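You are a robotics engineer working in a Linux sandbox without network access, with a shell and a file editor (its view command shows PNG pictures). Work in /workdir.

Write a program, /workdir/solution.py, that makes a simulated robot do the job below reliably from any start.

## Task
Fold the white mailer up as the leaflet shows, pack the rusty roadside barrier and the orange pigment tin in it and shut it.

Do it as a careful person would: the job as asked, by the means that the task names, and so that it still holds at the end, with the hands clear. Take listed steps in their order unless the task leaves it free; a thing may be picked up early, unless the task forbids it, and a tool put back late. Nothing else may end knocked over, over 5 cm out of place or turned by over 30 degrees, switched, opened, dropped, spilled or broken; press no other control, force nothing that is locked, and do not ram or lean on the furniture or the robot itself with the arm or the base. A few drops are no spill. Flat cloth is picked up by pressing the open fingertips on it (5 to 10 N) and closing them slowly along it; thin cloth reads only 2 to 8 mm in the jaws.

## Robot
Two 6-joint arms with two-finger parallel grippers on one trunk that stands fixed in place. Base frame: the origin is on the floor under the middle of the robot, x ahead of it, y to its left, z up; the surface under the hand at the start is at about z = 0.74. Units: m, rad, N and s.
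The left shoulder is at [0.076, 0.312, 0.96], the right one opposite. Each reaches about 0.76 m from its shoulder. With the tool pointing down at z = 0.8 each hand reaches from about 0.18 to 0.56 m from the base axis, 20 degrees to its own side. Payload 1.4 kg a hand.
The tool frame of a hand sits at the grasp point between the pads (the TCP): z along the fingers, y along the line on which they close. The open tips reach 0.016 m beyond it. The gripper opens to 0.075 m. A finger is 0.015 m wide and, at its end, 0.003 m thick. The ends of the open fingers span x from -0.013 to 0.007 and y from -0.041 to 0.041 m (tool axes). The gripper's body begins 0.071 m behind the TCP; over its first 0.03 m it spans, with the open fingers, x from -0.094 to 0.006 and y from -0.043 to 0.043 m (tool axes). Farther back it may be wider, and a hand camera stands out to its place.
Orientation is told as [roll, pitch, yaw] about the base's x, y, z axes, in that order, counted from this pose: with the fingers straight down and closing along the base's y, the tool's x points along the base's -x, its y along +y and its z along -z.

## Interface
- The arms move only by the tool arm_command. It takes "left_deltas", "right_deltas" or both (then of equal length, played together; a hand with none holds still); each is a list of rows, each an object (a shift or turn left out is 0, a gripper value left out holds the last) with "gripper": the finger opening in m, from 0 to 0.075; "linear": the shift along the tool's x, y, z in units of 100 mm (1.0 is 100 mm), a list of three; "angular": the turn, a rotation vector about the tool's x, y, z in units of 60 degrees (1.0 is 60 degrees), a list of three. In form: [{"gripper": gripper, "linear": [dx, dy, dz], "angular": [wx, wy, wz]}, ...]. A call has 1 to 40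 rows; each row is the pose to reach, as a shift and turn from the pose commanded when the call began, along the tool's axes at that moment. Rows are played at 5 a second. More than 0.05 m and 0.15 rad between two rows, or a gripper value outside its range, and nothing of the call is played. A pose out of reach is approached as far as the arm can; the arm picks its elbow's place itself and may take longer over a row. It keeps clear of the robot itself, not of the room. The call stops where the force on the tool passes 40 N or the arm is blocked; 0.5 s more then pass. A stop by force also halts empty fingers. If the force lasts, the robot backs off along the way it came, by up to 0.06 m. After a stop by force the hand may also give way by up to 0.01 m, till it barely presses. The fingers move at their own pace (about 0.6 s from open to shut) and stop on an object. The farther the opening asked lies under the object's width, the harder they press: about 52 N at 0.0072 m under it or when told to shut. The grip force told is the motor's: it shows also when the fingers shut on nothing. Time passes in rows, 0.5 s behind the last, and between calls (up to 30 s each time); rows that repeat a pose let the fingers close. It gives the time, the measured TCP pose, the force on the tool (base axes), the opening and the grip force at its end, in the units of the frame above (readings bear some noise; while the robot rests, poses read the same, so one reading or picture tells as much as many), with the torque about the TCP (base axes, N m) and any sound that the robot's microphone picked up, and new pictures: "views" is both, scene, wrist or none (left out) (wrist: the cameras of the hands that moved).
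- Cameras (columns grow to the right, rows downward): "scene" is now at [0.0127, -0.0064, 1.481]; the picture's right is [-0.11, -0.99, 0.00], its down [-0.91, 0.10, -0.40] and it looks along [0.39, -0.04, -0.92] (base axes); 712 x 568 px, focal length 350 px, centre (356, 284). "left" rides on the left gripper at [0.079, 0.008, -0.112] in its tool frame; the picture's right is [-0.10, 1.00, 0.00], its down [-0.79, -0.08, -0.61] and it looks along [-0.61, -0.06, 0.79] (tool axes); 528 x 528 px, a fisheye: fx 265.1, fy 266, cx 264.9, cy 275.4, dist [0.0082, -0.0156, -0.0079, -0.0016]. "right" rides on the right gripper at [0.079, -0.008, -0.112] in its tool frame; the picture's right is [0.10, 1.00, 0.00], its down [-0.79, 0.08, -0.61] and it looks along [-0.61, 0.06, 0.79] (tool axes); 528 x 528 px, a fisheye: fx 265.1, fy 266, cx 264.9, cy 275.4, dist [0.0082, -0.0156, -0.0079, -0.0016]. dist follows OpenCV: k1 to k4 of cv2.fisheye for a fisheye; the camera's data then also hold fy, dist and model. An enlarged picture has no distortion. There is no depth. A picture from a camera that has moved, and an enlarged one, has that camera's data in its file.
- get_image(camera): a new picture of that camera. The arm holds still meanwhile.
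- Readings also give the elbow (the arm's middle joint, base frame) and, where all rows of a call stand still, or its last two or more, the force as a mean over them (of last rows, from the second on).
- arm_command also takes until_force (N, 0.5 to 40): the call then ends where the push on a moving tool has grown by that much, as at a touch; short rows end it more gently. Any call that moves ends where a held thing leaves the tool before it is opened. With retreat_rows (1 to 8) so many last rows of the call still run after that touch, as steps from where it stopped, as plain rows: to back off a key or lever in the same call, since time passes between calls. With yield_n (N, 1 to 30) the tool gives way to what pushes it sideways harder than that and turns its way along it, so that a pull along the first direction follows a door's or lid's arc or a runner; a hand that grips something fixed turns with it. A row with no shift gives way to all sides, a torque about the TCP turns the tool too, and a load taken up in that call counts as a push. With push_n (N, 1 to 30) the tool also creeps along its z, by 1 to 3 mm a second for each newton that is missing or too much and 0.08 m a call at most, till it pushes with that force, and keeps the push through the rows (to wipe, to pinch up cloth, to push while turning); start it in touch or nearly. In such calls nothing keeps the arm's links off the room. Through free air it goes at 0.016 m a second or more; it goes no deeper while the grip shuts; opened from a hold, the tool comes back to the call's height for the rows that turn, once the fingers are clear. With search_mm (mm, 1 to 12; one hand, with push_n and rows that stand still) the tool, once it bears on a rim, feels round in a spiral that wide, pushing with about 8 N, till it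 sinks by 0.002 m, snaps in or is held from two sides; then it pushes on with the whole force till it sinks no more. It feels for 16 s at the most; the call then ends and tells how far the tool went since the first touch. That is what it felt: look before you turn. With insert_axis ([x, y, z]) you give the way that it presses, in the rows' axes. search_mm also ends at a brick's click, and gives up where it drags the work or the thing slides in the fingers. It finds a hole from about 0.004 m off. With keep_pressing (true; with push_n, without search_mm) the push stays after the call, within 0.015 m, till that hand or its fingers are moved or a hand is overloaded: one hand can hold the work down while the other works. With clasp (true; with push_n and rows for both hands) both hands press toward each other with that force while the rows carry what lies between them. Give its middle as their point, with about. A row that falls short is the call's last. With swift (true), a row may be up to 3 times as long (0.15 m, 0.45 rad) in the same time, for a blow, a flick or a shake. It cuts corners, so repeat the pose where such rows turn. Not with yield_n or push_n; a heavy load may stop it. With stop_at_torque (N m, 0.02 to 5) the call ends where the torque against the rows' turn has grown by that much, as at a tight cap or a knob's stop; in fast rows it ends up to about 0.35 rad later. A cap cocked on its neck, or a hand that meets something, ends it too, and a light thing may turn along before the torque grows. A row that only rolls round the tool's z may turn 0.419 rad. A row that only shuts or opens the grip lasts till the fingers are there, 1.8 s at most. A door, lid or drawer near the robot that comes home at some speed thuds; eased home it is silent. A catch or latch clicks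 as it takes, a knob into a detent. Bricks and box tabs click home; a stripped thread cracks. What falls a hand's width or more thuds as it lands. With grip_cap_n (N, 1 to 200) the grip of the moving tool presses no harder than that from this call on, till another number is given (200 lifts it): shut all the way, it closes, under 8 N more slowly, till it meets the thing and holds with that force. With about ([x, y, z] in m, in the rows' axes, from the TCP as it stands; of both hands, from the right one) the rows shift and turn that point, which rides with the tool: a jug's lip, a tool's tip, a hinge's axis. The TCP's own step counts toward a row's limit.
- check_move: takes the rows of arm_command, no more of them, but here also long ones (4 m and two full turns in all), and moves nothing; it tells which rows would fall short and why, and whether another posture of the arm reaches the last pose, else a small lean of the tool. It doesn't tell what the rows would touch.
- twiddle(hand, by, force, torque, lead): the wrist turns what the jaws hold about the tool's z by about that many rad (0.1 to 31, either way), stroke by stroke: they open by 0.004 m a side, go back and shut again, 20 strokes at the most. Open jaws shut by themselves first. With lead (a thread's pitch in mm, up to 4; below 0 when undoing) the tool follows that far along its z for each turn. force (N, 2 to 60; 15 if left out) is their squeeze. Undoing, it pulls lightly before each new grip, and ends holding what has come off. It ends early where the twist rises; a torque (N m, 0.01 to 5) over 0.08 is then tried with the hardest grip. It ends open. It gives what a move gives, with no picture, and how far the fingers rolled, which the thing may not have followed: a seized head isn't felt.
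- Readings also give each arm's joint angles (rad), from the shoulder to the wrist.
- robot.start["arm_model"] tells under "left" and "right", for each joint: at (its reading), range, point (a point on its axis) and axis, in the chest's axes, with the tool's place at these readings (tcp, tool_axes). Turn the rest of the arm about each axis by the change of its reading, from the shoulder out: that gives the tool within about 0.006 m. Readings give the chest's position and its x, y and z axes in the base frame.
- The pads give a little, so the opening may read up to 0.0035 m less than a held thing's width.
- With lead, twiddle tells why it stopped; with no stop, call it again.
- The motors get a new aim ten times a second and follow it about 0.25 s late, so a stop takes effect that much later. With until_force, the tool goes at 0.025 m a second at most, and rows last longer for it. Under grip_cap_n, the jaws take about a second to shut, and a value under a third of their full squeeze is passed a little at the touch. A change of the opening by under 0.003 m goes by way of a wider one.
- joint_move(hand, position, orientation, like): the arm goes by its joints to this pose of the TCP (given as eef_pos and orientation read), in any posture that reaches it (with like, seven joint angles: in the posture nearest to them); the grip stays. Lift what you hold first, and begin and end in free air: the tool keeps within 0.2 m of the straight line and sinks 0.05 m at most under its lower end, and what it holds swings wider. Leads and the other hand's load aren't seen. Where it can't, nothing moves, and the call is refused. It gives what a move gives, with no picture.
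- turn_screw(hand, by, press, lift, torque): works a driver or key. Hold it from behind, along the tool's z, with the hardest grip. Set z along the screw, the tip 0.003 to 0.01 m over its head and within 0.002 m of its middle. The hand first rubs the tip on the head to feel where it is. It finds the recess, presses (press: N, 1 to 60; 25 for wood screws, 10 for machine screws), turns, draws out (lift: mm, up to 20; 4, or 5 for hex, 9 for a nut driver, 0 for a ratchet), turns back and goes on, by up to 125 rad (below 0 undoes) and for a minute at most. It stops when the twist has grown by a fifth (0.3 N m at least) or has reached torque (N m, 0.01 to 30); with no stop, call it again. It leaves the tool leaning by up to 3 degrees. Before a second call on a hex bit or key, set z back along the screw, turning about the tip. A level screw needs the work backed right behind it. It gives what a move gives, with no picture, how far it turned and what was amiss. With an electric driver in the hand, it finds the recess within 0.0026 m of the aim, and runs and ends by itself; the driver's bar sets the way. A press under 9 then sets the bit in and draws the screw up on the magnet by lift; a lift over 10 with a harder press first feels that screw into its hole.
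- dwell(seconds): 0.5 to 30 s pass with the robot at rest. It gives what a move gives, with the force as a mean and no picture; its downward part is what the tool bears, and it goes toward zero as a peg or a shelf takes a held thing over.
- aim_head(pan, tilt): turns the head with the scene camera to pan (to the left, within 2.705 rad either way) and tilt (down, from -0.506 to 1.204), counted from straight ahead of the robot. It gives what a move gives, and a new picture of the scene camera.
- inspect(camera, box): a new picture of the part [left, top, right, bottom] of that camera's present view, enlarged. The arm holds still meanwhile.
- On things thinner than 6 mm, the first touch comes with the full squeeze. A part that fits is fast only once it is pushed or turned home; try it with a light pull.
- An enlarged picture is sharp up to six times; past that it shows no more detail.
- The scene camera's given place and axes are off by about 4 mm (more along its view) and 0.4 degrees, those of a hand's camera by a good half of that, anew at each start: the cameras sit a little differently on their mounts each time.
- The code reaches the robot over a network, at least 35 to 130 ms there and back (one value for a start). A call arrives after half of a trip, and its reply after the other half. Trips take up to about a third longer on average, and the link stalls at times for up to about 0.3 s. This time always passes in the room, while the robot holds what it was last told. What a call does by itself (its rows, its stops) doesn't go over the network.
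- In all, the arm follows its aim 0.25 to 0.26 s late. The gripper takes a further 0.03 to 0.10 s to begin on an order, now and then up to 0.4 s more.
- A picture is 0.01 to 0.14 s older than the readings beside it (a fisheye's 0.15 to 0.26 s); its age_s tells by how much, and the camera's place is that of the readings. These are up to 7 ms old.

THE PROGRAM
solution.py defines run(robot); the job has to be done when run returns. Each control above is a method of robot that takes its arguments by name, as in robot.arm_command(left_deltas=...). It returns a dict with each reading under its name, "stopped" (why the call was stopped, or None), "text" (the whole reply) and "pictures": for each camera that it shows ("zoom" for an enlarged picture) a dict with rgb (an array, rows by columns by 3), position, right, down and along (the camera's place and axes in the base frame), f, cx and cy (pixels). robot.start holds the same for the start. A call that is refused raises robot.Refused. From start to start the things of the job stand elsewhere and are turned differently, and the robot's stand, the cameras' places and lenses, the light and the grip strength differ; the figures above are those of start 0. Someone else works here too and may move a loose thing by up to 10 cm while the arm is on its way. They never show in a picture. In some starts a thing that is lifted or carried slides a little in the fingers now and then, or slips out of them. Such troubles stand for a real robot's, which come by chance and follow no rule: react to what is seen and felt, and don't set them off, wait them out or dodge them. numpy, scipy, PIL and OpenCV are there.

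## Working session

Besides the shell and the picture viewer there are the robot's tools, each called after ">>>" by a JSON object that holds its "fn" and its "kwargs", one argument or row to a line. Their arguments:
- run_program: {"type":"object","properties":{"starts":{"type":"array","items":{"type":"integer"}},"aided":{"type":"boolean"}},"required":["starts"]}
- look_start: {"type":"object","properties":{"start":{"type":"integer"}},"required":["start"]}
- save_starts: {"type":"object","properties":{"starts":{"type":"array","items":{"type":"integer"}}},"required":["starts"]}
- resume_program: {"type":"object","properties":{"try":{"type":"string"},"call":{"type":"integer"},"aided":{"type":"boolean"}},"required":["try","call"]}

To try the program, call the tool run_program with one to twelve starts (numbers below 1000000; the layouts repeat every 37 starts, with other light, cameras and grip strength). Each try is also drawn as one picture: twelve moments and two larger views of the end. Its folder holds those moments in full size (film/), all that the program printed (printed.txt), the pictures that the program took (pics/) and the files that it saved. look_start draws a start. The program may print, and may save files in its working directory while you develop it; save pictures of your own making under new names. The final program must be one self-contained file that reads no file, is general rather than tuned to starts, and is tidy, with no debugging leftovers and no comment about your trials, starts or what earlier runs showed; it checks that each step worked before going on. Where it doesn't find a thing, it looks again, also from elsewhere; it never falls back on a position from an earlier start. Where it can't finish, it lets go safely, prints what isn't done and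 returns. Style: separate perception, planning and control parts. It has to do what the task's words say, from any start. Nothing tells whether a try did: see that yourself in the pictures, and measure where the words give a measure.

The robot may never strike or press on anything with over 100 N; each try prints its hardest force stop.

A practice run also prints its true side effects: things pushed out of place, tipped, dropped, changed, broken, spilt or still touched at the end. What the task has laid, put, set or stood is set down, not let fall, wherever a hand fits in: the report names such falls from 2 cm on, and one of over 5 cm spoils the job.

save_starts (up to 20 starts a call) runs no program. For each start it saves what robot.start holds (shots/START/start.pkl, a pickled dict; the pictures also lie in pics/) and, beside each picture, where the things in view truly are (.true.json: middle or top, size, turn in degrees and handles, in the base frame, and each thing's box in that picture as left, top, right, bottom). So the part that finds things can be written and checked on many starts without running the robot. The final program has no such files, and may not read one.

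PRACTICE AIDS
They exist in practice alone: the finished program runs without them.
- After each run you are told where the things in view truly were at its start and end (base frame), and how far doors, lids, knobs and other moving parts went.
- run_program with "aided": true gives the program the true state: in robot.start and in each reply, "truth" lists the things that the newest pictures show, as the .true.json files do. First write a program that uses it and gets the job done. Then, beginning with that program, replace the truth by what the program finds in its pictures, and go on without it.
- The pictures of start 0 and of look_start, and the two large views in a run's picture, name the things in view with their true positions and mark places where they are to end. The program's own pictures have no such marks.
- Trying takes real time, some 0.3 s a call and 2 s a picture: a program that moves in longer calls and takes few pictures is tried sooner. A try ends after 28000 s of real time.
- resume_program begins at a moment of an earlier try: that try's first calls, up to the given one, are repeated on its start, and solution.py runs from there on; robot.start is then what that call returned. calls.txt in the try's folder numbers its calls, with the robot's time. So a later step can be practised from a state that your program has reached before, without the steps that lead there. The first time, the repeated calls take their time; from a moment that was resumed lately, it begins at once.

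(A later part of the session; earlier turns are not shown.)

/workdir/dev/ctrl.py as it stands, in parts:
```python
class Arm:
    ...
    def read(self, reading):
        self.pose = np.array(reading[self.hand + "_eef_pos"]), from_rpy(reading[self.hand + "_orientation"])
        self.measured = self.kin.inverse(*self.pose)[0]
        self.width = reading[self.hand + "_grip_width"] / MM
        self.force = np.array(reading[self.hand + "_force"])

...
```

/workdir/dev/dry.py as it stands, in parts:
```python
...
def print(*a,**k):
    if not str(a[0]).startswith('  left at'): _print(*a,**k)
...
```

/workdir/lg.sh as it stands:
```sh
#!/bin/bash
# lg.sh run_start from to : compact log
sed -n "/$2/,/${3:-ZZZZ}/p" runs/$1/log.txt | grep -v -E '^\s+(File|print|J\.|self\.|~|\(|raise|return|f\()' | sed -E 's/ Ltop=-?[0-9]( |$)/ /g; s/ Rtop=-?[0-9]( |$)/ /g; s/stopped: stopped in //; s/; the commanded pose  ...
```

```bash
cd /workdir; W=175 ./lg.sh 063_start2 '>> edges' | head -100 | sed -E 's/look [0-9]+\/[0-9]+ /look /' | awk '!/look/ || prev !~ /^plan/ {print} {prev=$0}'
```

```text
>> edges
plan(9) the edge of the front L 0.0 along=-51 pitch=0 flip=1
[64] shut L tip[-64, -94, 0] err[-4, -1, -1] w=71.3 F[0, 3, 26] |  @425,179,-42
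!! call 65 row 29 (left hand): the force on the tool passed its limit at 40 N (the readings are from after the stop)
[65] tipped L tip[-60, -87, 26] err[0, 0, 0] w=64.3 F[1, -1, 0] | front=12 @426,180,-42
[68] look front=11 @430,177,-43 | true:  426,181,-42
plan(1) the edge of the front L 0.0 along=-80 pitch=0 flip=0
[78] shut L tip[-85, -96, 0] err[-5, -4, -1] w=64.0 F[-1, 0, 28] |  @425,180,-42
[79] tipped L tip[-81, -85, 31] err[-1, -2, 4] w=59.7 F[0, -2, 29] | front=62 @425,180,-42
[82] look front=28 @429,178,-43 | true:  425,181,-43
plan(1) the edge of the front L 0.0 along=-77 pitch=-0 flip=0
[90] shut L tip[-81, -90, 1] err[-3, -1, 0] w=65.1 F[-3, 1, 28] | front=30 @423,178,-42
[91] tipped L tip[-80, -71, 23] err[-1, 5, -4] w=39.2 F[-4, -3, 27] | front=103 @423,178,-42
[94] look front=49 Rbe=4 @426,174,-43 | true:  423,178,-42
plan(8) the edge of the left inner L 0.6 along=40 pitch=4 flip=-1
[103] shut L tip[-203, 39, 1] err[-2, -4, -1] w=72.1 F[0, 0, 27] | front=49 @421,179,-42
[105] tipped L tip[-189, 40, 34] err[-3, -1, 4] w=65.6 F[-4, -2, 29] | Linner=51 @422,179,-42
[108] look front=49 Linner=22 @423,177,-43 | true:  420,179,-42
plan(1) the edge of the left inner L 1.4 along=40 pitch=8 flip=-1
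[116] shut L tip[-200, 41, 0] err[-2, -4, -1] w=64.8 F[0, -1, 26] | Linner=26 @417,181,-42
[117] tipped L tip[-181, 43, 25] err[5, 0, -2] w=38.6 F[-4, -3, 27] | Ltop=12 Linner=92 @417,181,-42
[120] look front=48 Linner=44 @421,179,-43 | true:  417,181,-42
plan(8) the edge of the right back ear L 2.4 along=8 pitch=-13 flip=-1
[129] shut L tip[121, 90, -1] err[-1, -1, -3] w=63.2 F[-4, 0, 27] | Linner=44 @420,178,-42
!! call 130 row 40 (left hand): the arm was blocked (hand on something outside)
[130] tipped L tip[125, 97, 28] err[0, 0, 0] w=50.8 F[4, 1, -1] | Rbe=14 @420,178,-42
[133] look front=49 Linner=43 Rbe=12 @419,176,-43 | true:  418,180,-42
plan(2) the edge of the right back ear L 2.2 along=7 pitch=-13 flip=-0
[143] shut L tip[119, 90, -1] err[-2, -2, -3] w=62.9 F[-2, -1, 27] |  @421,177,-42
!! call 144 row 22 (left hand): the arm was blocked (hand on something outside)
[144] tipped L tip[115, 94, 33] err[0, 0, 0] w=47.8 F[0, -1, 0] | Rbe=32 @421,177,-42
[147] look front=48 Linner=43 Rbe=31 @420,176,-43 | true:  419,179,-42
plan(6) the edge of the left back ear L 5.1 along=5 pitch=-26 flip=-1
[155] shut L tip[-127, 91, -1] err[-5, -3, -4] w=64.5 F[1, 1, 24] |  @417,180,-42
[157] tipped L tip[-114, 94, 34] err[-4, 0, 5] w=53.5 F[-3, -1, 28] | Lbe=51 @417,180,-42
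[160] look front=48 Lbe=22 Linner=44 Rbe=32 @421,177,-43 | true:  418,179,-42
plan(2) the edge of the left back ear L 5.3 along=5 pitch=-27 flip=-1
[168] shut L tip[-126, 91, 0] err[-6, -3, -3] w=58.9 F[1, 1, 23] | Lbe=23 @415,182,-42
[169] tipped L tip[-112, 95, 31] err[-4, 1, 5] w=48.1 F[-5, -1, 29] | Lbe=76 @415,182,-42
[172] look front=48 Lbe=36 Linner=44 Rbe=31 @419,179,-43 | true:  416,180,-42
plan(4) the edge of the right inner R 6.6 along=-40 pitch=29 flip=1
!! call 182 row 28 (right hand): the arm was blocked (hand on something outside)
[183] shut R tip[204, -34, 5] err[3, 0, 1] w=42.4 F[0, 0, 1] | Lbe=37 @409,190,-43
!! call 184 row 40 (right hand): the arm was blocked (hand on something outside)
[184] tipped R tip[211, -32, 15] err[0, 0, 0] w=39.7 F[0, 1, 1] |  @410,190,-43
[187] look front=48 Lbe=37 Linner=44 Rbe=31 @407,193,-45 | true:  405,197,-44
plan(2) the edge of the right inner R 5.7 along=-40 pitch=27 flip=0
!! call 196 row 2 (right hand): the arm was blocked (hand on something outside)
[196] shut R tip[208, -34, 3] err[0, 0, 0] w=60.5 F[2, 9, 2] |  @404,198,-44
!! call 197 row 40 (right hand): the arm was blocked (hand on something outside)
[197] tipped R tip[207, -35, 14] err[0, 0, 0] w=40.5 F[1, 4, 0] |  @402,200,-44
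[200] look front=48 Lbe=36 Linner=45 Rbe=31 @403,201,-45 | true:  400,204,-44
plan(2) the edge of the right inner R 5.8 along=-40 pitch=27 flip=1
!! call 209 row 2 (right hand): the arm was blocked (hand on something outside)
[209] shut R tip[208, -33, 4] err[0, 0, 0] w=57.8 F[4, 7, 5] |  @400,205,-44
!! call 210 row 40 (right hand): the arm was blocked (hand on something outside)
[210] tipped R tip[210, -33, 15] err[0, 0, 0] w=39.7 F[-1, 1, -1] |  @400,206,-44
[213] look front=48 Lbe=37 Linner=45 Rbe=31 @397,210,-45 | true:  395,214,-45
plan(2) the edge of the right inner R 5.7 along=-40 pitch=27 flip=1
!! call 221 row 2 (right hand): the arm was blocked (hand on something outside)
[221] shut R tip[215, -33, 5] err[0, 0, 0] w=40.0 F[2, 3, 2] |  @395,214,-45
!! call 222 row 40 (right hand): the arm was blocked (hand on something outside)
[222] tipped R tip[212, -35, 12] err[0, 0, 0] w=39.7 F[1, 3, 1] |  @396,214,-44
[225] look front=48 Lbe=36 Linner=45 Rbe=31 @394,221,-46 | true:  391,223,-45
plan(2) the edge of the right inner R 5.9 along=-38 pitch=28 flip=0
!! call 234 row 28 (right hand): the arm was blocked (hand on something outside)
[235] shut R tip[202, -33, 4] err[1, 1, 1] w=42.1 F[1, 8, -1] |  @385,232,-46
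!! call 236 row 40 (right hand): the arm was blocked (hand on something outside)
[236] tipped R tip[210, -32, 16] err[0, 0, 0] w=40.8 F[0, 1, 1] |  @385,233,-46
[239] look front=48 Lbe=37 Linner=45 Rbe=31 @383,237,-48 | true: 381,240,-47
plan(1) the edge of the right inner L 1.9 along=22 pitch=11 flip=-1
[250] shut L tip[201, 24, -1] err[1, -3, -3] w=64.0 F[-1, 0, 26] |  @381,240,-47
!! call 252 row 6 (left hand): the arm was blocked (hand on something outside)
[252] tipped L tip[191, 30, 29] err[0, 0, 0] w=40.5 F[1, 1, -1] | front=46 @382,239,-47
[255] look front=45 Lbe=36 Linner=46 Rbe=31 @380,240,-48 | true:  378,242,-48
plan(1) the edge of the right inner L 0.8 along=5 pitch=4 flip=-1
[265] shut L tip[202, 4, -2] err[1, -2, -4] w=62.9 F[-2, 0, 25] |  @380,241,-47
!! call 266 row 40 (left hand): the arm was blocked (hand on something outside)
[266] tipped L tip[204, 11, 22] err[0, 0, 0] w=56.4 F[4, 1, 0] | Rinner=7 @381,240,-47
[269] look front=43 Lbe=36 Linner=46 Rbe=31 Rinner=7 @380,242,-48 | true:  379,244,-48
plan(1) the edge of the right inner L 0.8 along=6 pitch=5 flip=-1
[277] shut L tip[198, 6, -2] err[-2, -2, -5] w=68.3 F[-1, 1, 26] | front=43 @382,241,-48
!! call 278 row 25 (left hand): the arm was blocked
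```

```bash
cd /workdir; W=175 ./lg.sh 063_start0 '>> ends' | head -50
```

```text
>> ends
plan(4) the front L 0.0 along=1 out=30 pitch=0 flip=0
[216] look 456/501 front=37 Lbe=31 Linner=44 Rbe=36 Rinner=34 @448,144,-52 | true:  434,145,-52
[218] gripped L tip[4, -74, 32] err[4, 1, 4] w=2.3 F[0, -1, 1] | front=60 Rbe=36 @440,143,-52
[219] led L tip[-76, -22, 27] err[3, 1, 2] w=2.3 F[1, 0, 4] | front=53 @453,193,-88
[222] look 705/713 front=46 Lbe=31 Linner=45 Rbe=36 Rinner=34 @467,193,-88 | true:  453,193,-88
plan(1) the left back ear L 1.7 along=12 out=32 pitch=-25 flip=-1
[225] look 748/757 front=46 Lbe=32 Linner=45 Rbe=35 Rinner=34 @467,195,-88 | true:  453,193,-88
[227] gripped L tip[-112, 87, 34] err[-1, 4, 5] w=2.0 F[-1, 2, 1] | front=47 Lbe=59 @457,193,-89
[228] led L tip[-91, 86, 39] err[1, 4, 6] w=2.0 F[0, -6, 4] | Lbe=95 @458,192,-88
[231] look 610/629 front=46 Lbe=75 Linner=46 Rbe=36 Rinner=34 @471,192,-88 | true:  458,191,-88
plan(2) the right back ear L 6.8 along=-4 out=32 pitch=-40 flip=1
[234] look 453/505 front=47 Lbe=74 Linner=46 Rbe=36 Rinner=34 @472,192,-88 | true: 458,191,-88
[236] gripped L tip[116, 102, 36] err[5, 4, 7] w=2.0 F[4, 4, 1] | Lbe=76 Rbe=60 @463,188,-88
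[237] led L tip[96, 105, 40] err[4, 6, 7] w=2.0 F[-4, -9, 3] | Rbe=96 @469,187,-89
[240] look 457/467 front=46 Lbe=75 Linner=45 Rbe=75 Rinner=34 @481,190,-89 | true: 468,189,-89
plan(10) the front L 0.0 along=-2 out=35 pitch=-0 flip=0
[243] look 631/638 front=46 Lbe=75 Linner=46 Rbe=75 Rinner=35 @481,189,-89 | true: 468,189,-89
[245] gripped L tip[1, -75, 34] err[2, 3, 1] w=2.3 F[0, -2, 1] | front=61 Rbe=76 @473,187,-90
[246] led L tip[63, -119, 33] err[-2, 1, 3] w=2.3 F[-3, -1, 1] | front=53 @387,199,-27
[249] look 450/491 front=49 Lbe=75 Linner=42 Rbe=75 Rinner=29 @401,199,-27 | true:  387,199,-27
plan(1) the left back ear L 0.2 along=-7 out=37 pitch=32 flip=-1
[252] look 675/718 front=49 Lbe=74 Linner=44 Rbe=76 Rinner=32 @400,200,-27 | true:  387,199,-27
[254] gripped L tip[-97, 100, 39] err[0, -2, 1] w=2.0 F[-1, -1, 1] | front=49 Lbe=88 @386,199,-27
[255] led L tip[-113, 60, 51] err[-16, -15, -4] w=2.0 F[-4, -3, 1] | back=2 lid=-2 Lbe=131 @323,181,-53 z20 tilt46
!! call 256 the arm can: row 1 (row 1: the arm can't take that pose from this posture; short by 0.0 m and 0.07 rad)
[258] look 40/477 front=47 back=26 Lbe=84 Linner=43 Rbe=82 Rinner=32 @400,186,-25 | true: back=0 Lbe=88 Rbe=75 298,174,-47
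!! ASTRAY File "solution.py", line 1924, in look
[263] look 346/356 front=48 Lbe=80 Linner=41 Rbe=75 Rinner=37 @315,179,-51 | true:  302,179,-51
plan(16) the left back ear L 0.0 along=14 out=38 pitch=-1 flip=-0
[270] look 576/608 front=48 Lbe=80 Linner=42 Rbe=75 Rinner=36 @315,179,-51 | true:  302,179,-51
[272] gripped L tip[-103, 78, 40] err[-1, -3, 2] w=2.0 F[-1, 0, 3] | back=0 lid=-0 Lbe=80 @302,179,-51
[273] led L tip[-87, 104, 41] err[-2, -2, 2] w=2.0 F[3, 4, 1] |  @385,196,-27
[276] look 580/613 front=49 Lbe=74 Linner=42 Rbe=75 Rinner=36 @398,197,-26 | true: Lbe=80 385,196,-27 z1 tilt1
plan(1) the left back ear L 0.0 along=-12 out=38 pitch=31 flip=-1
[279] look 675/727 front=48 Lbe=79 Linner=42 Rbe=75 Rinner=36 @398,197,-26 | true:  385,196,-27 z1 tilt1
[281] gripped L tip[-97, 105, 41] err[-1, -1, 2] w=2.0 F[-3, 0, 1] | Lbe=88 Linner=43 @383,196,-27
[282] led L tip[-111, 67, 56] err[-14, -11, -2] w=2.0 F[-5, -5, 0] | back=3 lid=-2 Lbe=131 @322,181,-54 z19 tilt46
!! call 283 the arm can: row 1 (row 1: the arm can't take that pose from this posture; short by 0.0 m and 0.07 rad)
[285] look 46/551 front=46 back=9 Lbe=84 Linner=41 Rbe=77 Rinner=36 @397,188,-25 | true: back=0 Lbe=89 297,176,-47
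!! ASTRAY File "solution.py", line 1924, in look
[290] look 341/360 front=70 Lbe=80 Linner=32 Rfe=-4 Rbe=77 Rtop=-13 Rinner=49 @311,174,-46 | true: Lbe=84 Linner=43 297,176,-47
plan(1) the front L 0.1 along=25 out=35 pitch=-6 flip=1
[297] look 264/330 front=70 Lbe=83 Linner=32 Rfe=-4 Rbe=75 Rtop=-14 Rinner=47 @311,176,-47 | true: front=48 Linner=43 Rfe=-0 Rinner=30 297,176,-47
[299] gripped L tip[25, -75, 35] err[-1, -2, 1] w=0.0 F[0, -1, 0] | front=44 back=0 Lbe=84 Rinner=30 @297,176,-47
!! ASTRAY File "solution.py", line 2034, in take
[303] look 347/366 front=70 Lbe=82 Linner=36 Rbe=75 Rtop=-14 Rinner=44 @310,176,-47 | true: Linner=43 297,176,-47
plan(1) the front L 0.1 along=28 out=35 pitch=-6 flip=1
[310] look 266/325 front=70 Lbe=84 Linner=36 Rfe=-4 Rbe=75 Rtop=-14 Rinner=44 @310,176,-47 | true: front=44 Linner=43 Rfe=-0 Rinner=30 297,176,-47
[312] gripped L tip[28, -75, 35] err[-1, -1, 0] w=0.0 F[0, -1, 0] |  @297,176,-47
```

```bash
cd /workdir; sed -n '80,110p' dev/dbg.py; cat dev/e27.py; sed -n '/^class Room/,$p' dev/plan.py
```

```text
def checkpoint(J,name):
    r=J.hands.robot; rep=J.hands.reply; J.hands.robot=J.eyes.robot=None; J.hands.reply={k:v for k,v in rep.items() if k!='pictures'}
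    pickle.dump((J,SPY.n,dict(TR)),open(f'cp_{name}.pkl','wb')); J.hands.robot=J.eyes.robot=r
    print(f'== {name} call {SPY.n} t={SPY.t:.0f} real={time.time()-T0:.0f}')
T0=time.time()
def begin(robot,cls):
    """new job, or the one of /workdir/resume.txt when resumed"""
    global SPY
    if robot.start.get('time',0)>0.5:
        path=open('/workdir/resume.txt').read().strip(); J,n,tr=pickle.load(open(path,'rb'))
        SPY=Spy(robot,n); TR.update(tr); SPY.fresh={k:0 for k in TR}; J.hands.robot=J.eyes.robot=SPY; J.__class__=cls; J.__dict__.setdefault('unsure',{}); J.hands.__dict__.setdefault('clicks',0)
        return J,path.split('cp_')[-1][:-4]
    SPY=Spy(robot); return cls(SPY),None
def stages(robot,cls,todo,until=None):
    register(); instrument(cls); J,done=begin(robot,cls); globals()['JJ']=J; names=[n for n,_ in todo]
    try:
        for n,f in todo[names.index(done)+1 if done else 0:]:
            print('>>',n); f(J); checkpoint(J,n)
            if n==until: break
    except Exception: print(traceback.format_exc()[-900:])
def register():
    import types
    m=types.ModuleType('sol'); sys.modules['sol']=m; mine=Mailer.__module__
    for k,v in list(globals().items()):
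        if isinstance(v,type) and v.__module__==mine: v.__module__='sol'; setattr(m,k,v)
def cal(J):
    s=J.calibrate(); print(len(s),'sights',[(h,np.degrees(J.eyes.errors[h][:6]).round(1),(J.eyes.errors[h][6:9]*1000).round(1)) for h in HANDS],J.eyes.head_error*1000)
    J.look()
def sur(J):
    J.survey(); r=J.room; print(np.round([r.near,r.far,r.right,r.left],3),est_line(J.mailer),{k:(b.centre.round(3).tolist(),round(np.degrees(b.yaw))) for k,b in J.room.blocks.items()})
EACH=False; RECOVER=6; ASTRAYS=[]; LIMIT=4500
EACH=False; RECOVER=7
def goods(J):
    print('  ',{k:(b.centre.round(3).tolist(),round(np.degrees(b.yaw))) for k,b in J.room.blocks.items() if k in GOODS},[(np.round(TR[k]['centre'],3).tolist(),TR[k]['yaw'],TR[k].get('tilt')) for k in ('rusty roadside barrier','orange pigment tin') if k in TR])
STAGES=[('sur',sur),('cal',cal),('aside',lambda J:(J.clear_table(),goods(J))),('edges',lambda J:J.lift_edges(HANDLES)),('ends',Job.fold_ends),('front',Job.fold_front),
  ('right',lambda J:J.fold_side('right')),('left',lambda J:J.fold_side('left')),('pack',lambda J:(J.pack_goods(),goods(J))),('wings',Job.fold_wings),('shut',Job.shut),('end',lambda J:(J.clear_hands(),J.look()))]
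def run(robot):
    stages(robot,Job,STAGES)
class Room:
    """What the hands must keep clear of."""

    def __init__(self):
        self.blocks = {}
        self.near, self.far, self.right, self.left = 0.0, 1.0, -1.0, 1.0

    def on_table(self, points):
        """How far within the table's edges these points lie."""
        x, y = points[..., 0], points[..., 1]
        return np.minimum(np.minimum(x - self.near, self.far - x), np.minimum(y - self.right, self.left - y))

    def bears(self, points):
        return self.on_table(points) > 0.012

    def mailer_gaps(self, mailer, poses):
        """How far the mailer, laid at each (x, y, yaw), keeps from other things and from falling off the table."""
        rim = (rim_of(mailer) - mailer.origin) @ mailer.R
        points = turned_about(np.vstack([rim, [0, 0.02, 0]]), poses)
        gap = self.on_table(points[..., -1, :]) - 0.045
        for block in self.blocks.values():
            gap = np.minimum(gap, block.gaps(points).min(-1))
        return gap

    def load_gaps(self, points, mailer):
        """How far the points of a carried thing keep from everything, in units of its slack."""
        gap = np.minimum(points[..., 2] - TABLE, card_gaps(mailer, points.reshape(-1, 3)).min(0).reshape(points.shape[:-1]) - 0.006)
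        return np.min([gap] + [block.gaps(points) for block in (*self.blocks.values(), *TRUNK)], 0) / 0.008

    def gaps(self, balls, mailer, touch=(), others=None):
        """How far each ball keeps from everything, in units of its slack."""
        gap = balls[..., 2] - TABLE + np.where(FINGERS & ("table" in touch), 1.0, 0.0)
        if "footing" in touch:
            gap = np.minimum(gap, np.where(TIPS > 0.5, self.on_table(balls) - 0.003, 1.0))
        for name, block in self.blocks.items():
            gap = np.minimum(gap, block.gaps(balls) + np.where(FINGERS & (name in touch), 1.0, 0.0))
        for block in TRUNK:
            gap[..., :-3] = np.minimum(gap[..., :-3], block.gaps(balls[..., :-3, :]))
        if mailer is not None:
            card = card_gaps(mailer, balls.reshape(-1, 3)).reshape((-1,) + balls.shape[:-1])
            card[[INDEX[name] for name in touch if name in INDEX]] += FINGERS
            card[[INDEX[name[:-5]] for name in touch if name.endswith(" face")]] += TIPS
            card[[INDEX[name[:-1]] for name in touch if name.endswith("!")]] += PALM
            gap = np.minimum(gap, card.min(0))
        if others is not None:
            centres, radii, flat = (v.astype(np.float32) for v in (*others, balls.reshape(-1, 3)))
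            apart = np.sum(flat ** 2, 1)[:, None] + np.sum(centres ** 2, 1) - 2 * flat @ centres.T
            gap = np.minimum(gap, (np.sqrt(np.maximum(apart, 0)) - radii - 0.008).min(1).reshape(gap.shape))
        return (gap - RADII) / SLACK


def steps_of(stroke):
    return [step for part in stroke.values() for step in part]


class Planner:
    def __init__(self, room, kin):
        self.room, self.kin = room, kin
        self.random = np.random.default_rng(0)

    def swept(self, hand, steps):
        """The balls of an arm all along its steps, as an obstacle for the other arm."""
        kin = self.kin[hand]
        keep = ~FINGERS | (np.arange(len(RADII)) % 3 == 0)
        balls = [arm_balls(kin, kin.inverse(s.p, s.R)[0], s.opening)[keep] for s in steps]
        balls, radii = np.concatenate(balls), np.tile(RADII[keep], len(steps))
        distinct = np.unique(np.round(np.c_[balls, radii] / 0.014), axis=0, return_index=True)[1]
        return balls[distinct], radii[distinct]

    def judge(self, hand, steps, cost, others, shortlist):
        """Adds what the joint limits and the gaps cost; only the most hopeful few are checked for gaps."""
        kin, count = self.kin[hand], len(cost)

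        def each(name, *shape):
            return np.stack([np.broadcast_to(getattr(step, name), (count, *shape)) for step in steps])
        p = each("p", 3)
        q, margin = kin.inverse(p, each("R", 3, 3))
        near = np.linalg.norm(np.diff(p, axis=0), axis=2) < 0.1
        leap = (near * np.abs(np.diff(q, axis=0)).max(2) > 1.5).any(0)
        margin = np.where(leap, -1.0, margin.min(0))
        cost = cost + 10 * np.maximum(1 - margin / 0.2, 0) ** 2 + 100 * (margin < 0.01)
        order = np.argsort(cost)[:shortlist if cost.min() < 100 else 10]
        q, opening = q[:, order], each("opening")[:, order]
        balls = arm_balls(kin, q, opening)
        gap = np.min([self.room.gaps(balls[i], s.mailer, s.touch, None if i and np.array_equal(q[i], q[i - 1]) else others)
                      for i, s in enumerate(steps)], 0)
        torque = kin.load(q, *(each(name, 3)[:, order] for name in ("tip", "push", "moment")))
        gap = np.c_[gap, guard_gaps(kin, kin.asked(q, torque), opening).min(0)]
        crowding = np.maximum(1 - gap, 0) ** 2
        return order, cost[order] + 10 * crowding.max(1) + 10 * crowding.mean(1) + 100 * (gap.min(1) < 0)

    def choose(self, hand, build, ranges, others=None, rounds=5):
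        """The best values for build(**values); a range is (low, high) or (low, high, liked, how far off costs 1).

        Gives the cost and the values. From a cost of 100 on, the stroke can't be done.
        """
        low, high, liked, leeway = np.array([(*r, 0, np.inf)[:4] for r in ranges.values()], float).T
        values = self.random.uniform(low, high, (600, len(low)))
        for i in range(rounds):
            cost = np.sum(((values - liked) / leeway) ** 2, 1)
            steps = steps_of(build(**dict(zip(ranges, values.T))))
            order, cost = self.judge(hand, steps, cost, others, 40 if i else 150)
            best = values[order[np.argsort(cost)[:5]]]
            mutants = best[self.random.integers(0, 5, 35)] + self.random.normal(size=(35, len(low))) * (
                high - low) * 0.15 * 0.6 ** i
            values = np.vstack([best, np.clip(mutants, low, high)])
        return cost.min(), dict(zip(ranges, best[0]))

    def route(self, hand, start, goal, opening, mailer, others, load=None):
        """Joint angles to pass through on a free way from start to goal, or None; load are points in the tool's axes."""
        kin = self.kin[hand]

        def gaps(q):
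            gap = self.room.gaps(arm_balls(kin, q, opening), mailer, (), others).min(-1)
            gap = np.minimum(gap, 1.5 * guard_gaps(kin, kin.asked(q), opening))
            if load is None:
                return gap
            p, R = kin.forward(q)[:2]
            return np.minimum(gap, self.room.load_gaps(p[..., None, :] + load @ np.swapaxes(R, -1, -2), mailer).min(-1))

        def free(way, wary):
            for a, b in zip(way[:-1], way[1:]):
                q = np.linspace(a, b, int(np.abs(b - a).max() / 0.035) + 2)
                need = np.minimum(*(g - 0.2 + np.abs(q - end).max(1) * 10 * wary ** 2 for g, end in ends))
                if (gaps(q) < np.minimum(need, 0.8 * wary)).any():
                    return False
            return True
        ends = [(gaps(q), q) for q in (start, goal)]
        for wary in (1.0, 0.4):
            if free([start, goal], wary):
                return [goal]
            for count, scatter in ((1, 0.2), (2, 0.2), (1, 0.5), (2, 0.4), (2, 0.7)):
                share = self.random.uniform(0, 1, (300, 1, 1)) if count == 1 else np.array([[[0.05], [0.95]]])
                vias = start + share * (goal - start) + self.random.normal(size=(300, count, 6)) * scatter
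                vias = np.clip(vias, kin.LOW + 0.1, kin.HIGH - 0.1)
                vias = vias[(gaps(vias) > 1.5).all(1) & (vias[..., 2] > 0.6).all(1)]
                ways = [np.vstack([start, via, goal]) for via in vias]
                ways.sort(key=lambda way: np.linalg.norm(np.diff(way, axis=0) * [2, 2, 2, 1, 1, 0.5], axis=1).sum())
                for way in ways[:50]:
                    if free(way, wary):
                        return list(way[1:])
        return None

    def slide_way(self, mailer, goal):
        """Poses (x, y, yaw) by which the mailer gets to the goal clear of all else, or None."""
        start = np.r_[mailer.origin[:2], mailer.yaw]
        turn = (goal[2] - start[2] + 180) % 360 - 180
        ends = vector(*goal[:2], start[2] + turn - np.sign(turn) * 360 * (np.arange(400) % 4 == 3))
        shares = np.linspace(0, 1, 25)[1:, None, None]
        bulges = self.random.normal(size=(2, 400, 3)) * [0.07, 0.12, 20] * np.linspace(0, 1, 400)[:, None]
        ways = start + shares * (ends - start) + np.sin(np.pi * shares) * (bulges[0] + (2 * shares - 1) * bulges[1])
        gap = self.room.mailer_gaps(mailer, ways)
        cost = np.linalg.norm(np.diff(ways, axis=0) * [1, 1, 0.003], axis=2).sum(0)
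        cost += 0.3 * np.mean(np.maximum(1 - gap / 0.03, 0) ** 2, 0)
        cost += np.mean(np.maximum(np.abs(ways[..., 0] - 0.38) - 0.06, 0), 0) * 5
        cost += 100 * (gap.min(0) < min(0.004, self.room.mailer_gaps(mailer, start) - 0.002))
        return ways[:, cost.argmin()] if cost.min() < 100 else None

    def places(self, mailer, liked, count=16):
        """Poses (x, y, yaw) at which the mailer lies clear of all else, from the nearest to the liked one on."""
        astray = np.random.default_rng(0).normal(size=(800, 3)) * np.linspace(0, 2.5, 800)[:, None]
        astray = astray[np.argsort(np.linalg.norm(astray, axis=1))]
        poses = liked + astray * [0.025, 0.05, 14]
        chosen = []
        for i in np.flatnonzero(self.room.mailer_gaps(mailer, poses) > 0.015):
            if all(np.linalg.norm(astray[i] - astray[k]) > 0.9 for k in chosen):
                chosen.append(i)
        return poses[chosen[:count]]

    def spots(self, name, mailer, home):
        """Poses (x, y, yaw) at which one of the goods is much less in the way of the work than now, the best first."""
        room, good = self.room, self.room.blocks[name]
        now = np.r_[good.centre[:2], np.degrees(good.yaw)]
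        poses = np.vstack([now, self.random.uniform((max(room.near, 0.24), room.right, -50), (0.56, room.right + 0.2, 50), (3000, 3))])
        points = turned_about(((good.rim() - good.centre) @ good.R)[::2] + good.half[2] * UP, poses)
        leeway = 0.05 * np.minimum(np.abs(points[..., 0] - home[0]) / 0.14, 1) ** 2
        cost = np.maximum(points[..., 1] - home[1] + 0.35 - leeway, 0).max(1) + 0.04 * np.linalg.norm(poses[:, :2] - now[:2], axis=1)
        gap = np.minimum(room.on_table(points) + 0.025, card_gaps(mailer, points.reshape(-1, 3)).min(0).reshape(len(poses), -1))
        for block in [block for key, block in room.blocks.items() if key not in (name, "next table")]:
            gap = np.minimum(gap, block.gaps(points))
        better = np.flatnonzero((gap.min(1) > 0.037) & (cost < cost[0] - 0.02))
        return poses[better[np.argsort(cost[better])][:60:12]]

    def lookouts(self, hand, mailer, count):
        """Postures, as unlike as may be, from which the hand's camera sees the mailer well."""
        kin, n = self.kin[hand], 6000
        p = mailer.origin + self.random.uniform((-0.2, -0.25, 0.09), (0.1, 0.25, 0.17), (n, 3))
        R = leaning(mailer, *self.random.uniform((-45, -45, -180), (45, 45, 180), (n, 3)).T)
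        q, margin = kin.inverse(p, R)
        camera, sight = p + R @ [0.08, 0, -0.11], R @ [-0.45, 0, 0.89]
        aside = np.linalg.norm(camera + sight * (TABLE - camera[:, 2:]) / sight[:, 2:] - mailer.at(0, 40), axis=1)
        q = q[np.argsort(aside + (margin < 0.15) + (sight[:, 2] > -0.5))[:min(300, np.sum(margin > 0.15) // 4)]]
        q = q[(self.room.gaps(arm_balls(kin, q, OPEN), mailer).min(1) > 2.5) & (guard_gaps(kin, q, OPEN) > 2)]
        chosen = [q[0]]
        while len(chosen) < count:
            apart = np.linalg.norm((q[:, None] - chosen) * [2, 2, 2, 1.5, 1.5, 0.7], axis=2)
            chosen.append(q[apart.min(1).argmax()])
        return chosen[:1] + sorted(chosen[1:], key=lambda posture: posture[5])
```

```bash
cd /workdir; cat dev/t30.py | cut -c1-200; for s in 0 1 2 4 6 7 8 13 16 19; do echo -n "$s: "; grep finger_force runs/063_start$s/texts.txt | awk '{if($2>m[$1])m[$1]=$2} END{for(k in m)printf "%s %s ",k,m[k]; print ""}'; done
```

```text
import os,sys,glob,json,pickle; os.chdir('/tmp')
src=open('/workdir/solution.py').read().replace("_log=open('log.txt','w')","_log=sys.stdout").replace("import builtins, pickle","import sys, builtins, pickle")
exec(src); register()
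def loadpic(path):
    path=path[:-4]; d=json.load(open(path+'.json')); d['rgb']=np.array(Image.open(path+'.png').convert('RGB')); return d
def wristview(J,pic,hand='right',width=60):
    view=View(pic); e=J.eyes; R=view.R@e.seats[hand][1].T; arm=J.hands[hand]
    q=arm.kin.inverse(view.position-R@e.seats[hand][0],R)[0]; arm.measured=q; arm.torque=np.zeros(6); arm.width=width
    return e.placed(hand,view,q)
def draw(view,blocks):
    im=view.rgb.copy(); im[view.blocked]=im[view.blocked]*0.6+[0,0,60]
    for b,c in blocks:
        if b is not None:
            for p in view.project(b.rim()): cv2.circle(im,tuple(np.round(p).astype(int).tolist()),1,c,-1)
    return im
def mont(ims,cols=3,w=440):
    ims=[cv2.resize(i,(w,w*i.shape[0]//i.shape[1]),interpolation=cv2.INTER_AREA) for i in ims]; h=max(i.shape[0] for i in ims)
    out=np.zeros((h*((len(ims)+cols-1)//cols),w*cols,3),np.uint8)
    for k,i in enumerate(ims): out[k//cols*h:k//cols*h+i.shape[0],k%cols*w:k%cols*w+w]=i
    Image.fromarray(out).save('/workdir/pics/m.png')
0: left_finger_force: 52.7 right_finger_force: 24.2 
1: left_finger_force: 54.6 right_finger_force: 54.4 
2: left_finger_force: 12.5 right_finger_force: 4.9 
4: left_finger_force: 51.8 right_finger_force: 51.2 
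6: left_finger_force: 50.8 right_finger_force: 50.5 
7: left_finger_force: 58.0 right_finger_force: 57.3 
8: left_finger_force: 52.7 right_finger_force: 52.2 
13: left_finger_force: 56.7 right_finger_force: 56.2 
16: left_finger_force: 50.6 right_finger_force: 50.5 
19: left_finger_force: 61.0 right_finger_force: 60.5 
```

```bash
cd /workdir; for s in 0 1 2 4 6 7 8 13 16 19; do echo -n "$s: "; sed -n 2p runs/063_start$s/log.txt | cut -c1-200; sed -n '/>> ends/,/>> right/p' runs/063_start$s/log.txt | grep -E 'led' | grep -E 'back=|front=5|front=4' | cut -c1-150 | sed 's/^/      /' ; done
```

```text
0: [ 0.31   0.9   -0.44   0.465]  @455,140,-52 {'next table': ([0.6, -0.77, 0.74], 0), 'leaflet': ([0.817, -0.224, 0.849], 3)}
        [219] led L tip[-76, -22, 27] err[3, 1, 2] w=2.3 F[1, 0, 4] | front=53 @453,193,-88
        [246] led L tip[63, -119, 33] err[-2, 1, 3] w=2.3 F[-3, -1, 1] | front=53 @387,199,-27
        [255] led L tip[-113, 60, 51] err[-16, -15, -4] w=2.0 F[-4, -3, 1] | back=2 lid=-2 Lbe=131 @323,181,-53 z20 tilt46
        [282] led L tip[-111, 67, 56] err[-14, -11, -2] w=2.0 F[-5, -5, 0] | back=3 lid=-2 Lbe=131 @322,181,-54 z19 tilt46
1: [ 0.175  0.725 -0.33   0.56 ]  @370,285,-112 {'next table': ([0.6, -0.66, 0.74], 0), 'leaflet': ([0.663, -0.153, 0.849], -2)}
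        [258] led L tip[-95, 63, 54] err[1, -2, 6] w=2.1 F[-4, -5, 4] | back=33 Lbe=90 Lwall=2 @392,187,-29 z4 tilt2
        [279] led L tip[-95, 80, 57] err[1, -1, 4] w=2.1 F[-4, -4, 2] | back=33 @388,185,-31
        [288] led L tip[-95, 66, 58] err[1, 6, 1] w=2.1 F[-2, -2, 0] | back=40 @385,176,-31 z4 tilt3
        [297] led L tip[-95, 63, 55] err[1, 3, 2] w=2.1 F[-3, -3, 0] | back=39 @376,164,-31 z4 tilt3
        [306] led L tip[19, -90, 27] err[1, 9, 3] w=2.1 F[0, 1, 2] | front=51 back=33 Rtop=1 Rinner=35 @403,153,-68 z2 tilt1
        [315] led L tip[41, -86, 32] err[-4, 6, 2] w=2.1 F[8, 0, -1] | front=51 back=30 @406,148,-69
2: [ 0.265  0.85  -0.485  0.415]  @435,180,-40 {'next table': ([0.6, -0.815, 0.74], 0), 'leaflet': ([0.728, -0.224, 0.849], -5)}
4: [ 0.265  0.87  -0.335  0.575]  @460,225,-68 {'next table': ([0.6, -0.665, 0.74], 0), 'leaflet': ([0.779, -0.124, 0.849], -2)}
        [229] led L tip[58, -115, 32] err[2, 1, 4] w=2.4 F[-8, -2, 4] | front=51 @411,195,-29
        [238] led L tip[-95, 68, 54] err[1, -6, 0] w=2.0 F[-2, -3, -1] | back=33 @408,189,-29
        [247] led L tip[-95, 55, 53] err[2, -2, -2] w=2.2 F[3, 1, 0] | back=36 @402,174,-30 z2 tilt1
        [256] led L tip[-94, 60, 53] err[2, -2, -2] w=2.2 F[-3, -2, 0] | back=38 @395,160,-30 z3 tilt3
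        [275] led L tip[11, -102, 25] err[2, 1, 1] w=2.2 F[2, 0, 3] | front=52 @430,71,-80
6: [ 0.21   0.76  -0.375  0.52 ]  @455,200,12 {'next table': ([0.6, -0.705, 0.74], 0), 'leaflet': ([0.66, -0.145, 0.849], 0)}
        [255] led L tip[-97, 75, 38] err[-1, -4, -1] w=2.1 F[-4, -2, 1] | back=34 @399,222,-14
        [265] led L tip[97, 56, 54] err[1, 1, 1] w=2.1 F[-5, -1, 1] | back=38 @398,210,-13
        [283] led L tip[95, 69, 50] err[0, 0, 1] w=2.1 F[-1, -1, -2] | back=40 @388,184,-14 z3 tilt2
        [292] led L tip[-14, -102, 37] err[9, 0, 8] w=2.7 F[0, 2, 2] | front=51 @360,195,-37
7: [ 0.2    0.75  -0.28   0.625]  @300,375,-84 {'next table': ([0.6, -0.61, 0.74], 0), 'leaflet': ([0.646, -0.054, 0.849], -2)}
        [255] led L tip[-98, 70, 54] err[-2, -5, 2] w=2.0 F[-3, -4, 4] | back=33 @386,247,-12
        [264] led L tip[98, 64, 53] err[1, 7, 1] w=2.0 F[-2, 0, 1] | back=39 @386,240,-11
        [273] led L tip[94, 63, 47] err[-2, 5, -2] w=2.2 F[0, 0, 0] | back=40 @382,237,-11
        [282] led L tip[-40, -142, 29] err[0, 2, -1] w=2.0 F[0, 0, 1] | front=53 back=38 @334,206,-48
8: [ 0.31   0.895 -0.385  0.51 ]  @500,220,-68 {'next table': ([0.6, -0.715, 0.74], 0), 'leaflet': ([0.823, -0.173, 0.849], 1)}
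        [261] led L tip[118, -108, 38] err[-7, 2, 9] w=2.6 F[-4, -3, 4] | front=49 @397,218,-26
        [270] led L tip[0, -95, 26] err[-3, 3, -1] w=2.2 F[-6, 3, 1] | front=52 @394,205,-26
        [279] led L tip[-99, 73, 55] err[-2, -5, -1] w=2.0 F[-5, -5, 2] | back=33 @389,199,-26
        [288] led L tip[-96, 55, 49] err[0, 2, -1] w=2.2 F[-3, -4, -1] | back=37 @385,190,-26
        [306] led L tip[95, 68, 56] err[-1, 2, -1] w=2.0 F[-5, -2, 0] | back=40 @373,167,-26 z3 tilt2
        [315] led L tip[16, -108, 23] err[3, 1, -1] w=2.2 F[1, 0, 1] | front=52 @418,83,-78
13: [ 0.205  0.785 -0.43   0.465]  @435,175,-100 {'next table': ([0.6, -0.76, 0.74], 0), 'leaflet': ([0.689, -0.228, 0.849], 3)}
        [276] led L tip[53, -74, 35] err[-1, -1, 6] w=2.5 F[-2, -2, 2] | front=52 @402,209,-26
        [285] led L tip[-96, 64, 54] err[0, -7, 1] w=2.0 F[4, 0, 1] | back=33 @399,201,-26
        [294] led L tip[-95, 63, 60] err[1, 1, -1] w=2.0 F[-3, -1, 0] | back=36 @394,189,-27
        [303] led L tip[-95, 59, 57] err[1, 1, 1] w=2.0 F[-5, -4, 1] | back=38 @389,175,-27 z2 tilt2
        [312] led L tip[-96, 62, 51] err[0, 0, -1] w=2.0 F[-2, -3, -1] | back=40 @383,164,-27 z4 tilt3
        [321] led L tip[8, -93, 30] err[0, -2, 3] w=2.2 F[3, -2, 0] | front=53 @428,102,-73
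16: [ 0.17   0.735 -0.33   0.57 ]  @310,290,-60 {'next table': ([0.6, -0.66, 0.74], 0), 'leaflet': ([0.664, -0.072, 0.849], -1)}
        [236] led L tip[-95, 77, 43] err[0, -2, 0] w=2.2 F[-2, -3, 0] | back=34 @347,278,-14
        [245] led L tip[-94, 57, 47] err[2, 0, -1] w=2.2 F[1, 0, -1] | back=36 @346,264,-14
        [254] led L tip[95, 56, 48] err[-1, -1, -3] w=2.2 F[-5, -2, 0] | back=39 @342,254,-15 z2 tilt1
        [263] led L tip[95, 59, 48] err[0, -1, -3] w=1.9 F[-3, -1, 0] | back=40 @338,244,-16 z3 tilt2
        [272] led L tip[-22, -116, 26] err[0, 5, 1] w=2.2 F[0, 2, 2] | front=52 Rinner=42 @329,228,-59
        [282] led R tip[242, -96, 32] err[0, 4, 3] w=2.2 F[0, 1, 0] | back=39 Rwall=-0 Rinner=47 @353,177,-98
19: [ 0.205  0.775 -0.28   0.61 ]  @400,360,-80 {'next table': ([0.6, -0.61, 0.74], 0), 'leaflet': ([0.722, -0.032, 0.849], -1)}
        [227] led L tip[243, -57, 27] err[-2, 0, 3] w=2.0 F[-5, -3, 2] | front=53 @395,204,-27
        [236] led L tip[-97, 75, 54] err[-1, -3, 1] w=2.0 F[-2, -2, 0] | back=34 @393,202,-28
        [245] led L tip[-96, 69, 51] err[-1, -1, -2] w=2.0 F[1, -2, 1] | back=36 @384,187,-28 z3 tilt1
        [254] led L tip[-95, 61, 56] err[1, 2, 0] w=2.0 F[-3, -3, 1] | back=38 @380,175,-28 z2 tilt1
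        [263] led L tip[97, 62, 60] err[0, 1, 1] w=1.9 F[5, 0, -1] | back=40 @375,164,-29 z2 tilt1
        [272] led L tip[21, -117, 22] err[-1, 1, 1] w=2.0 F[4, -2, 0] | front=53 @413,76,-86
```

```bash
cd /workdir; cat > /tmp/pt.py <<'EOF'
import re,glob
for f in sorted(glob.glob('/workdir/runs/063_start*/log.txt')):
    L=open(f).read().split('\n'); s=f.split('start')[1].split('/')[0]; out=[]
    for i,l in enumerate(L):
        m=re.match(r'\s+plan\(\d+\) the edge of the (.*) ([LR]) ([\d.]+) along=(\S+) pitch=(\S+)',l)
        if not m: continue
        blk=[]; j=i+1
        while j<len(L) and not L[j].lstrip().startswith(('plan','==')): blk.append(L[j]); j+=1
        t='\n'.join(blk); n=m[1].replace('left ','L').replace('right ','R').replace('back ear','be')
        looks=[b for b in blk if ' look ' in b]
        g=lambda b:(re.search(n+r'=(-?\d+)',b.split('|')[0]) or [0,'0'])[1]
        st=''.join('B' if 'blocked' in b else 'F' if '40 N' in b else 'H' for b in blk if 'stopped' in b)
        w=re.search(r'shut.* w=([\d.]+)',t)
        out.append(f"{n}{m[2]} c{float(m[3]):.0f} p{m[5]} w{float(w[1]) if w else 0:.0f} {g(looks[0])}>{g(looks[-1])}{st}")
    print(s,' | '.join(out))
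EOF
python3 /tmp/pt.py
```

```text
0 frontL c0 p9 w70 0>8 | frontL c1 p9 w69 8>25 | frontL c1 p9 w64 25>38 | LinnerL c2 p14 w72 0>24 | LinnerL c2 p12 w69 24>46 | RinnerR c5 p24 w73 0>20 | RinnerR c5 p24 w72 20>34 | LbeL c7 p-31 w66 0>16 | LbeL c7 p-31 w67 16>32 | RbeL c7 p-25 w61 0>20B | RbeL c7 p-25 w63 21>36B
1 RbeL c0 p0 w67 0>20 | RbeL c0 p0 w66 20>49 | LbeL c0 p0 w70 0>20 | LbeL c0 p0 w67 20>51 | LinnerL c0 p0 w69 0>21 | LinnerL c0 p1 w70 21>35 | frontL c1 p1 w70 0>7 | frontL c1 p1 w69 7>25 | frontL c1 p-2 w61 25>26FH | frontL c1 p-2 w59 26>48 | RinnerL c2 p-5 w68 0>22 | RinnerL c1 p-5 w61 23>35
13 LinnerL c0 p0 w70 0>23 | LinnerL c0 p0 w69 23>45 | RinnerL c0 p4 w70 0>19 | RinnerL c0 p3 w64 19>35 | LbeL c1 p-13 w66 0>16 | LbeL c1 p-13 w67 16>31 | RbeL c2 p-17 w62 0>20 | RbeL c2 p-17 w54 21>35 | frontR c8 p-34 w63 0>0 | frontR c8 p-33 w64 0>0 | frontR c8 p-33 w63 0>0 | frontR c8 p-34 w61 0>0 | frontR c8 p-34 w61 0>0 | frontR c8 p-34 w65 0>18 | frontR c10 p-35 w60 18>31
16 RinnerL c0 p-0 w70 0>22 | RinnerL c0 p-0 w68 22>44 | RbeL c0 p0 w68 0>23 | RbeL c0 p-0 w64 23>37 | LbeL c0 p-0 w68 0>21 | LbeL c0 p0 w65 21>37F | frontL c0 p5 w70 0>20 | frontL c0 p2 w68 20>34 | LinnerL c0 p-0 w72 0>21 | LinnerL c0 p0 w69 21>44
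19 RinnerL c0 p0 w71 0>21 | RinnerL c0 p-0 w68 21>44 | RbeL c0 p-1 w68 0>20 | RbeL c0 p-1 w65 20>33 | LinnerL c0 p-0 w67 0>20 | LinnerL c0 p0 w65 20>43 | LbeL c0 p0 w68 0>20 | LbeL c0 p-1 w66 20>33 | frontL c5 p-17 w69 0>20 | frontL c5 p18 w66 20>36
2 frontL c0 p0 w71 0>11F | frontL c0 p0 w64 11>28 | frontL c0 p-0 w65 28>49 | LinnerL c1 p4 w72 0>22 | LinnerL c1 p8 w65 22>44 | RbeL c2 p-13 w63 0>12B | RbeL c2 p-13 w63 11>31B | LbeL c5 p-26 w64 0>22 | LbeL c5 p-27 w59 22>36 | RinnerR c7 p29 w42 0>0BB | RinnerR c6 p27 w60 0>0BB | RinnerR c6 p27 w58 0>0BB | RinnerR c6 p27 w40 0>0BB | RinnerR c6 p28 w42 0>0BB | RinnerL c2 p11 w64 0>0B | RinnerL c1 p4 w63 0>7B | RinnerL c1 p5 w68 7>22B
4 LinnerL c0 p-0 w72 0>21 | LinnerL c0 p-0 w73 21>45 | LbeL c1 p-11 w69 0>19 | LbeL c1 p-11 w67 20>33 | RinnerL c2 p15 w68 0>20B | RinnerL c2 p15 w66 20>36 | RbeL c3 p-21 w65 0>20 | RbeL c3 p-21 w63 20>35B | frontL c4 p21 w69 0>19 | frontL c4 p22 w67 19>32
6 frontL c0 p-0 w70 0>18 | frontL c0 p-0 w70 18>32 | RbeL c0 p2 w63 0>21B | RbeL c1 p4 w61 21>35B | LinnerL c5 p1 w74 0>22 | LinnerL c5 p1 w69 22>45 | LbeL c5 p18 w68 0>18 | LbeL c5 p18 w69 18>33 | RinnerL c0 p-0 w70 0>20 | RinnerL c0 p0 w71 20>45
7 RbeL c0 p0 w69 0>23 | RbeL c0 p-0 w66 23>48 | LbeL c0 p0 w69 0>20 | LbeL c0 p-0 w66 20>34 | RinnerL c2 p-3 w71 0>21 | RinnerL c2 p-5 w69 21>33 | LinnerL c0 p0 w68 0>20 | LinnerL c0 p-0 w64 20>46 | frontL c3 p14 w68 0>8 | frontL c3 p-12 w71 8>25 | frontL c2 p-15 w55 25>49
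8 LinnerL c0 p1 w72 0>21 | LinnerL c0 p2 w72 21>34 | LbeL c5 p-27 w68 0>21 | LbeL c5 p-27 w59 21>33 | RinnerL c11 p35 w72 0>14B | RinnerL c10 p34 w72 14>29B | RbeL c12 p-35 w42 0>0BB | RbeL c3 p-21 w68 0>20B | RbeL c3 p-20 w66 20>32 | frontL c7 p28 w68 0>13 | frontL c7 p29 w70 13>29
```

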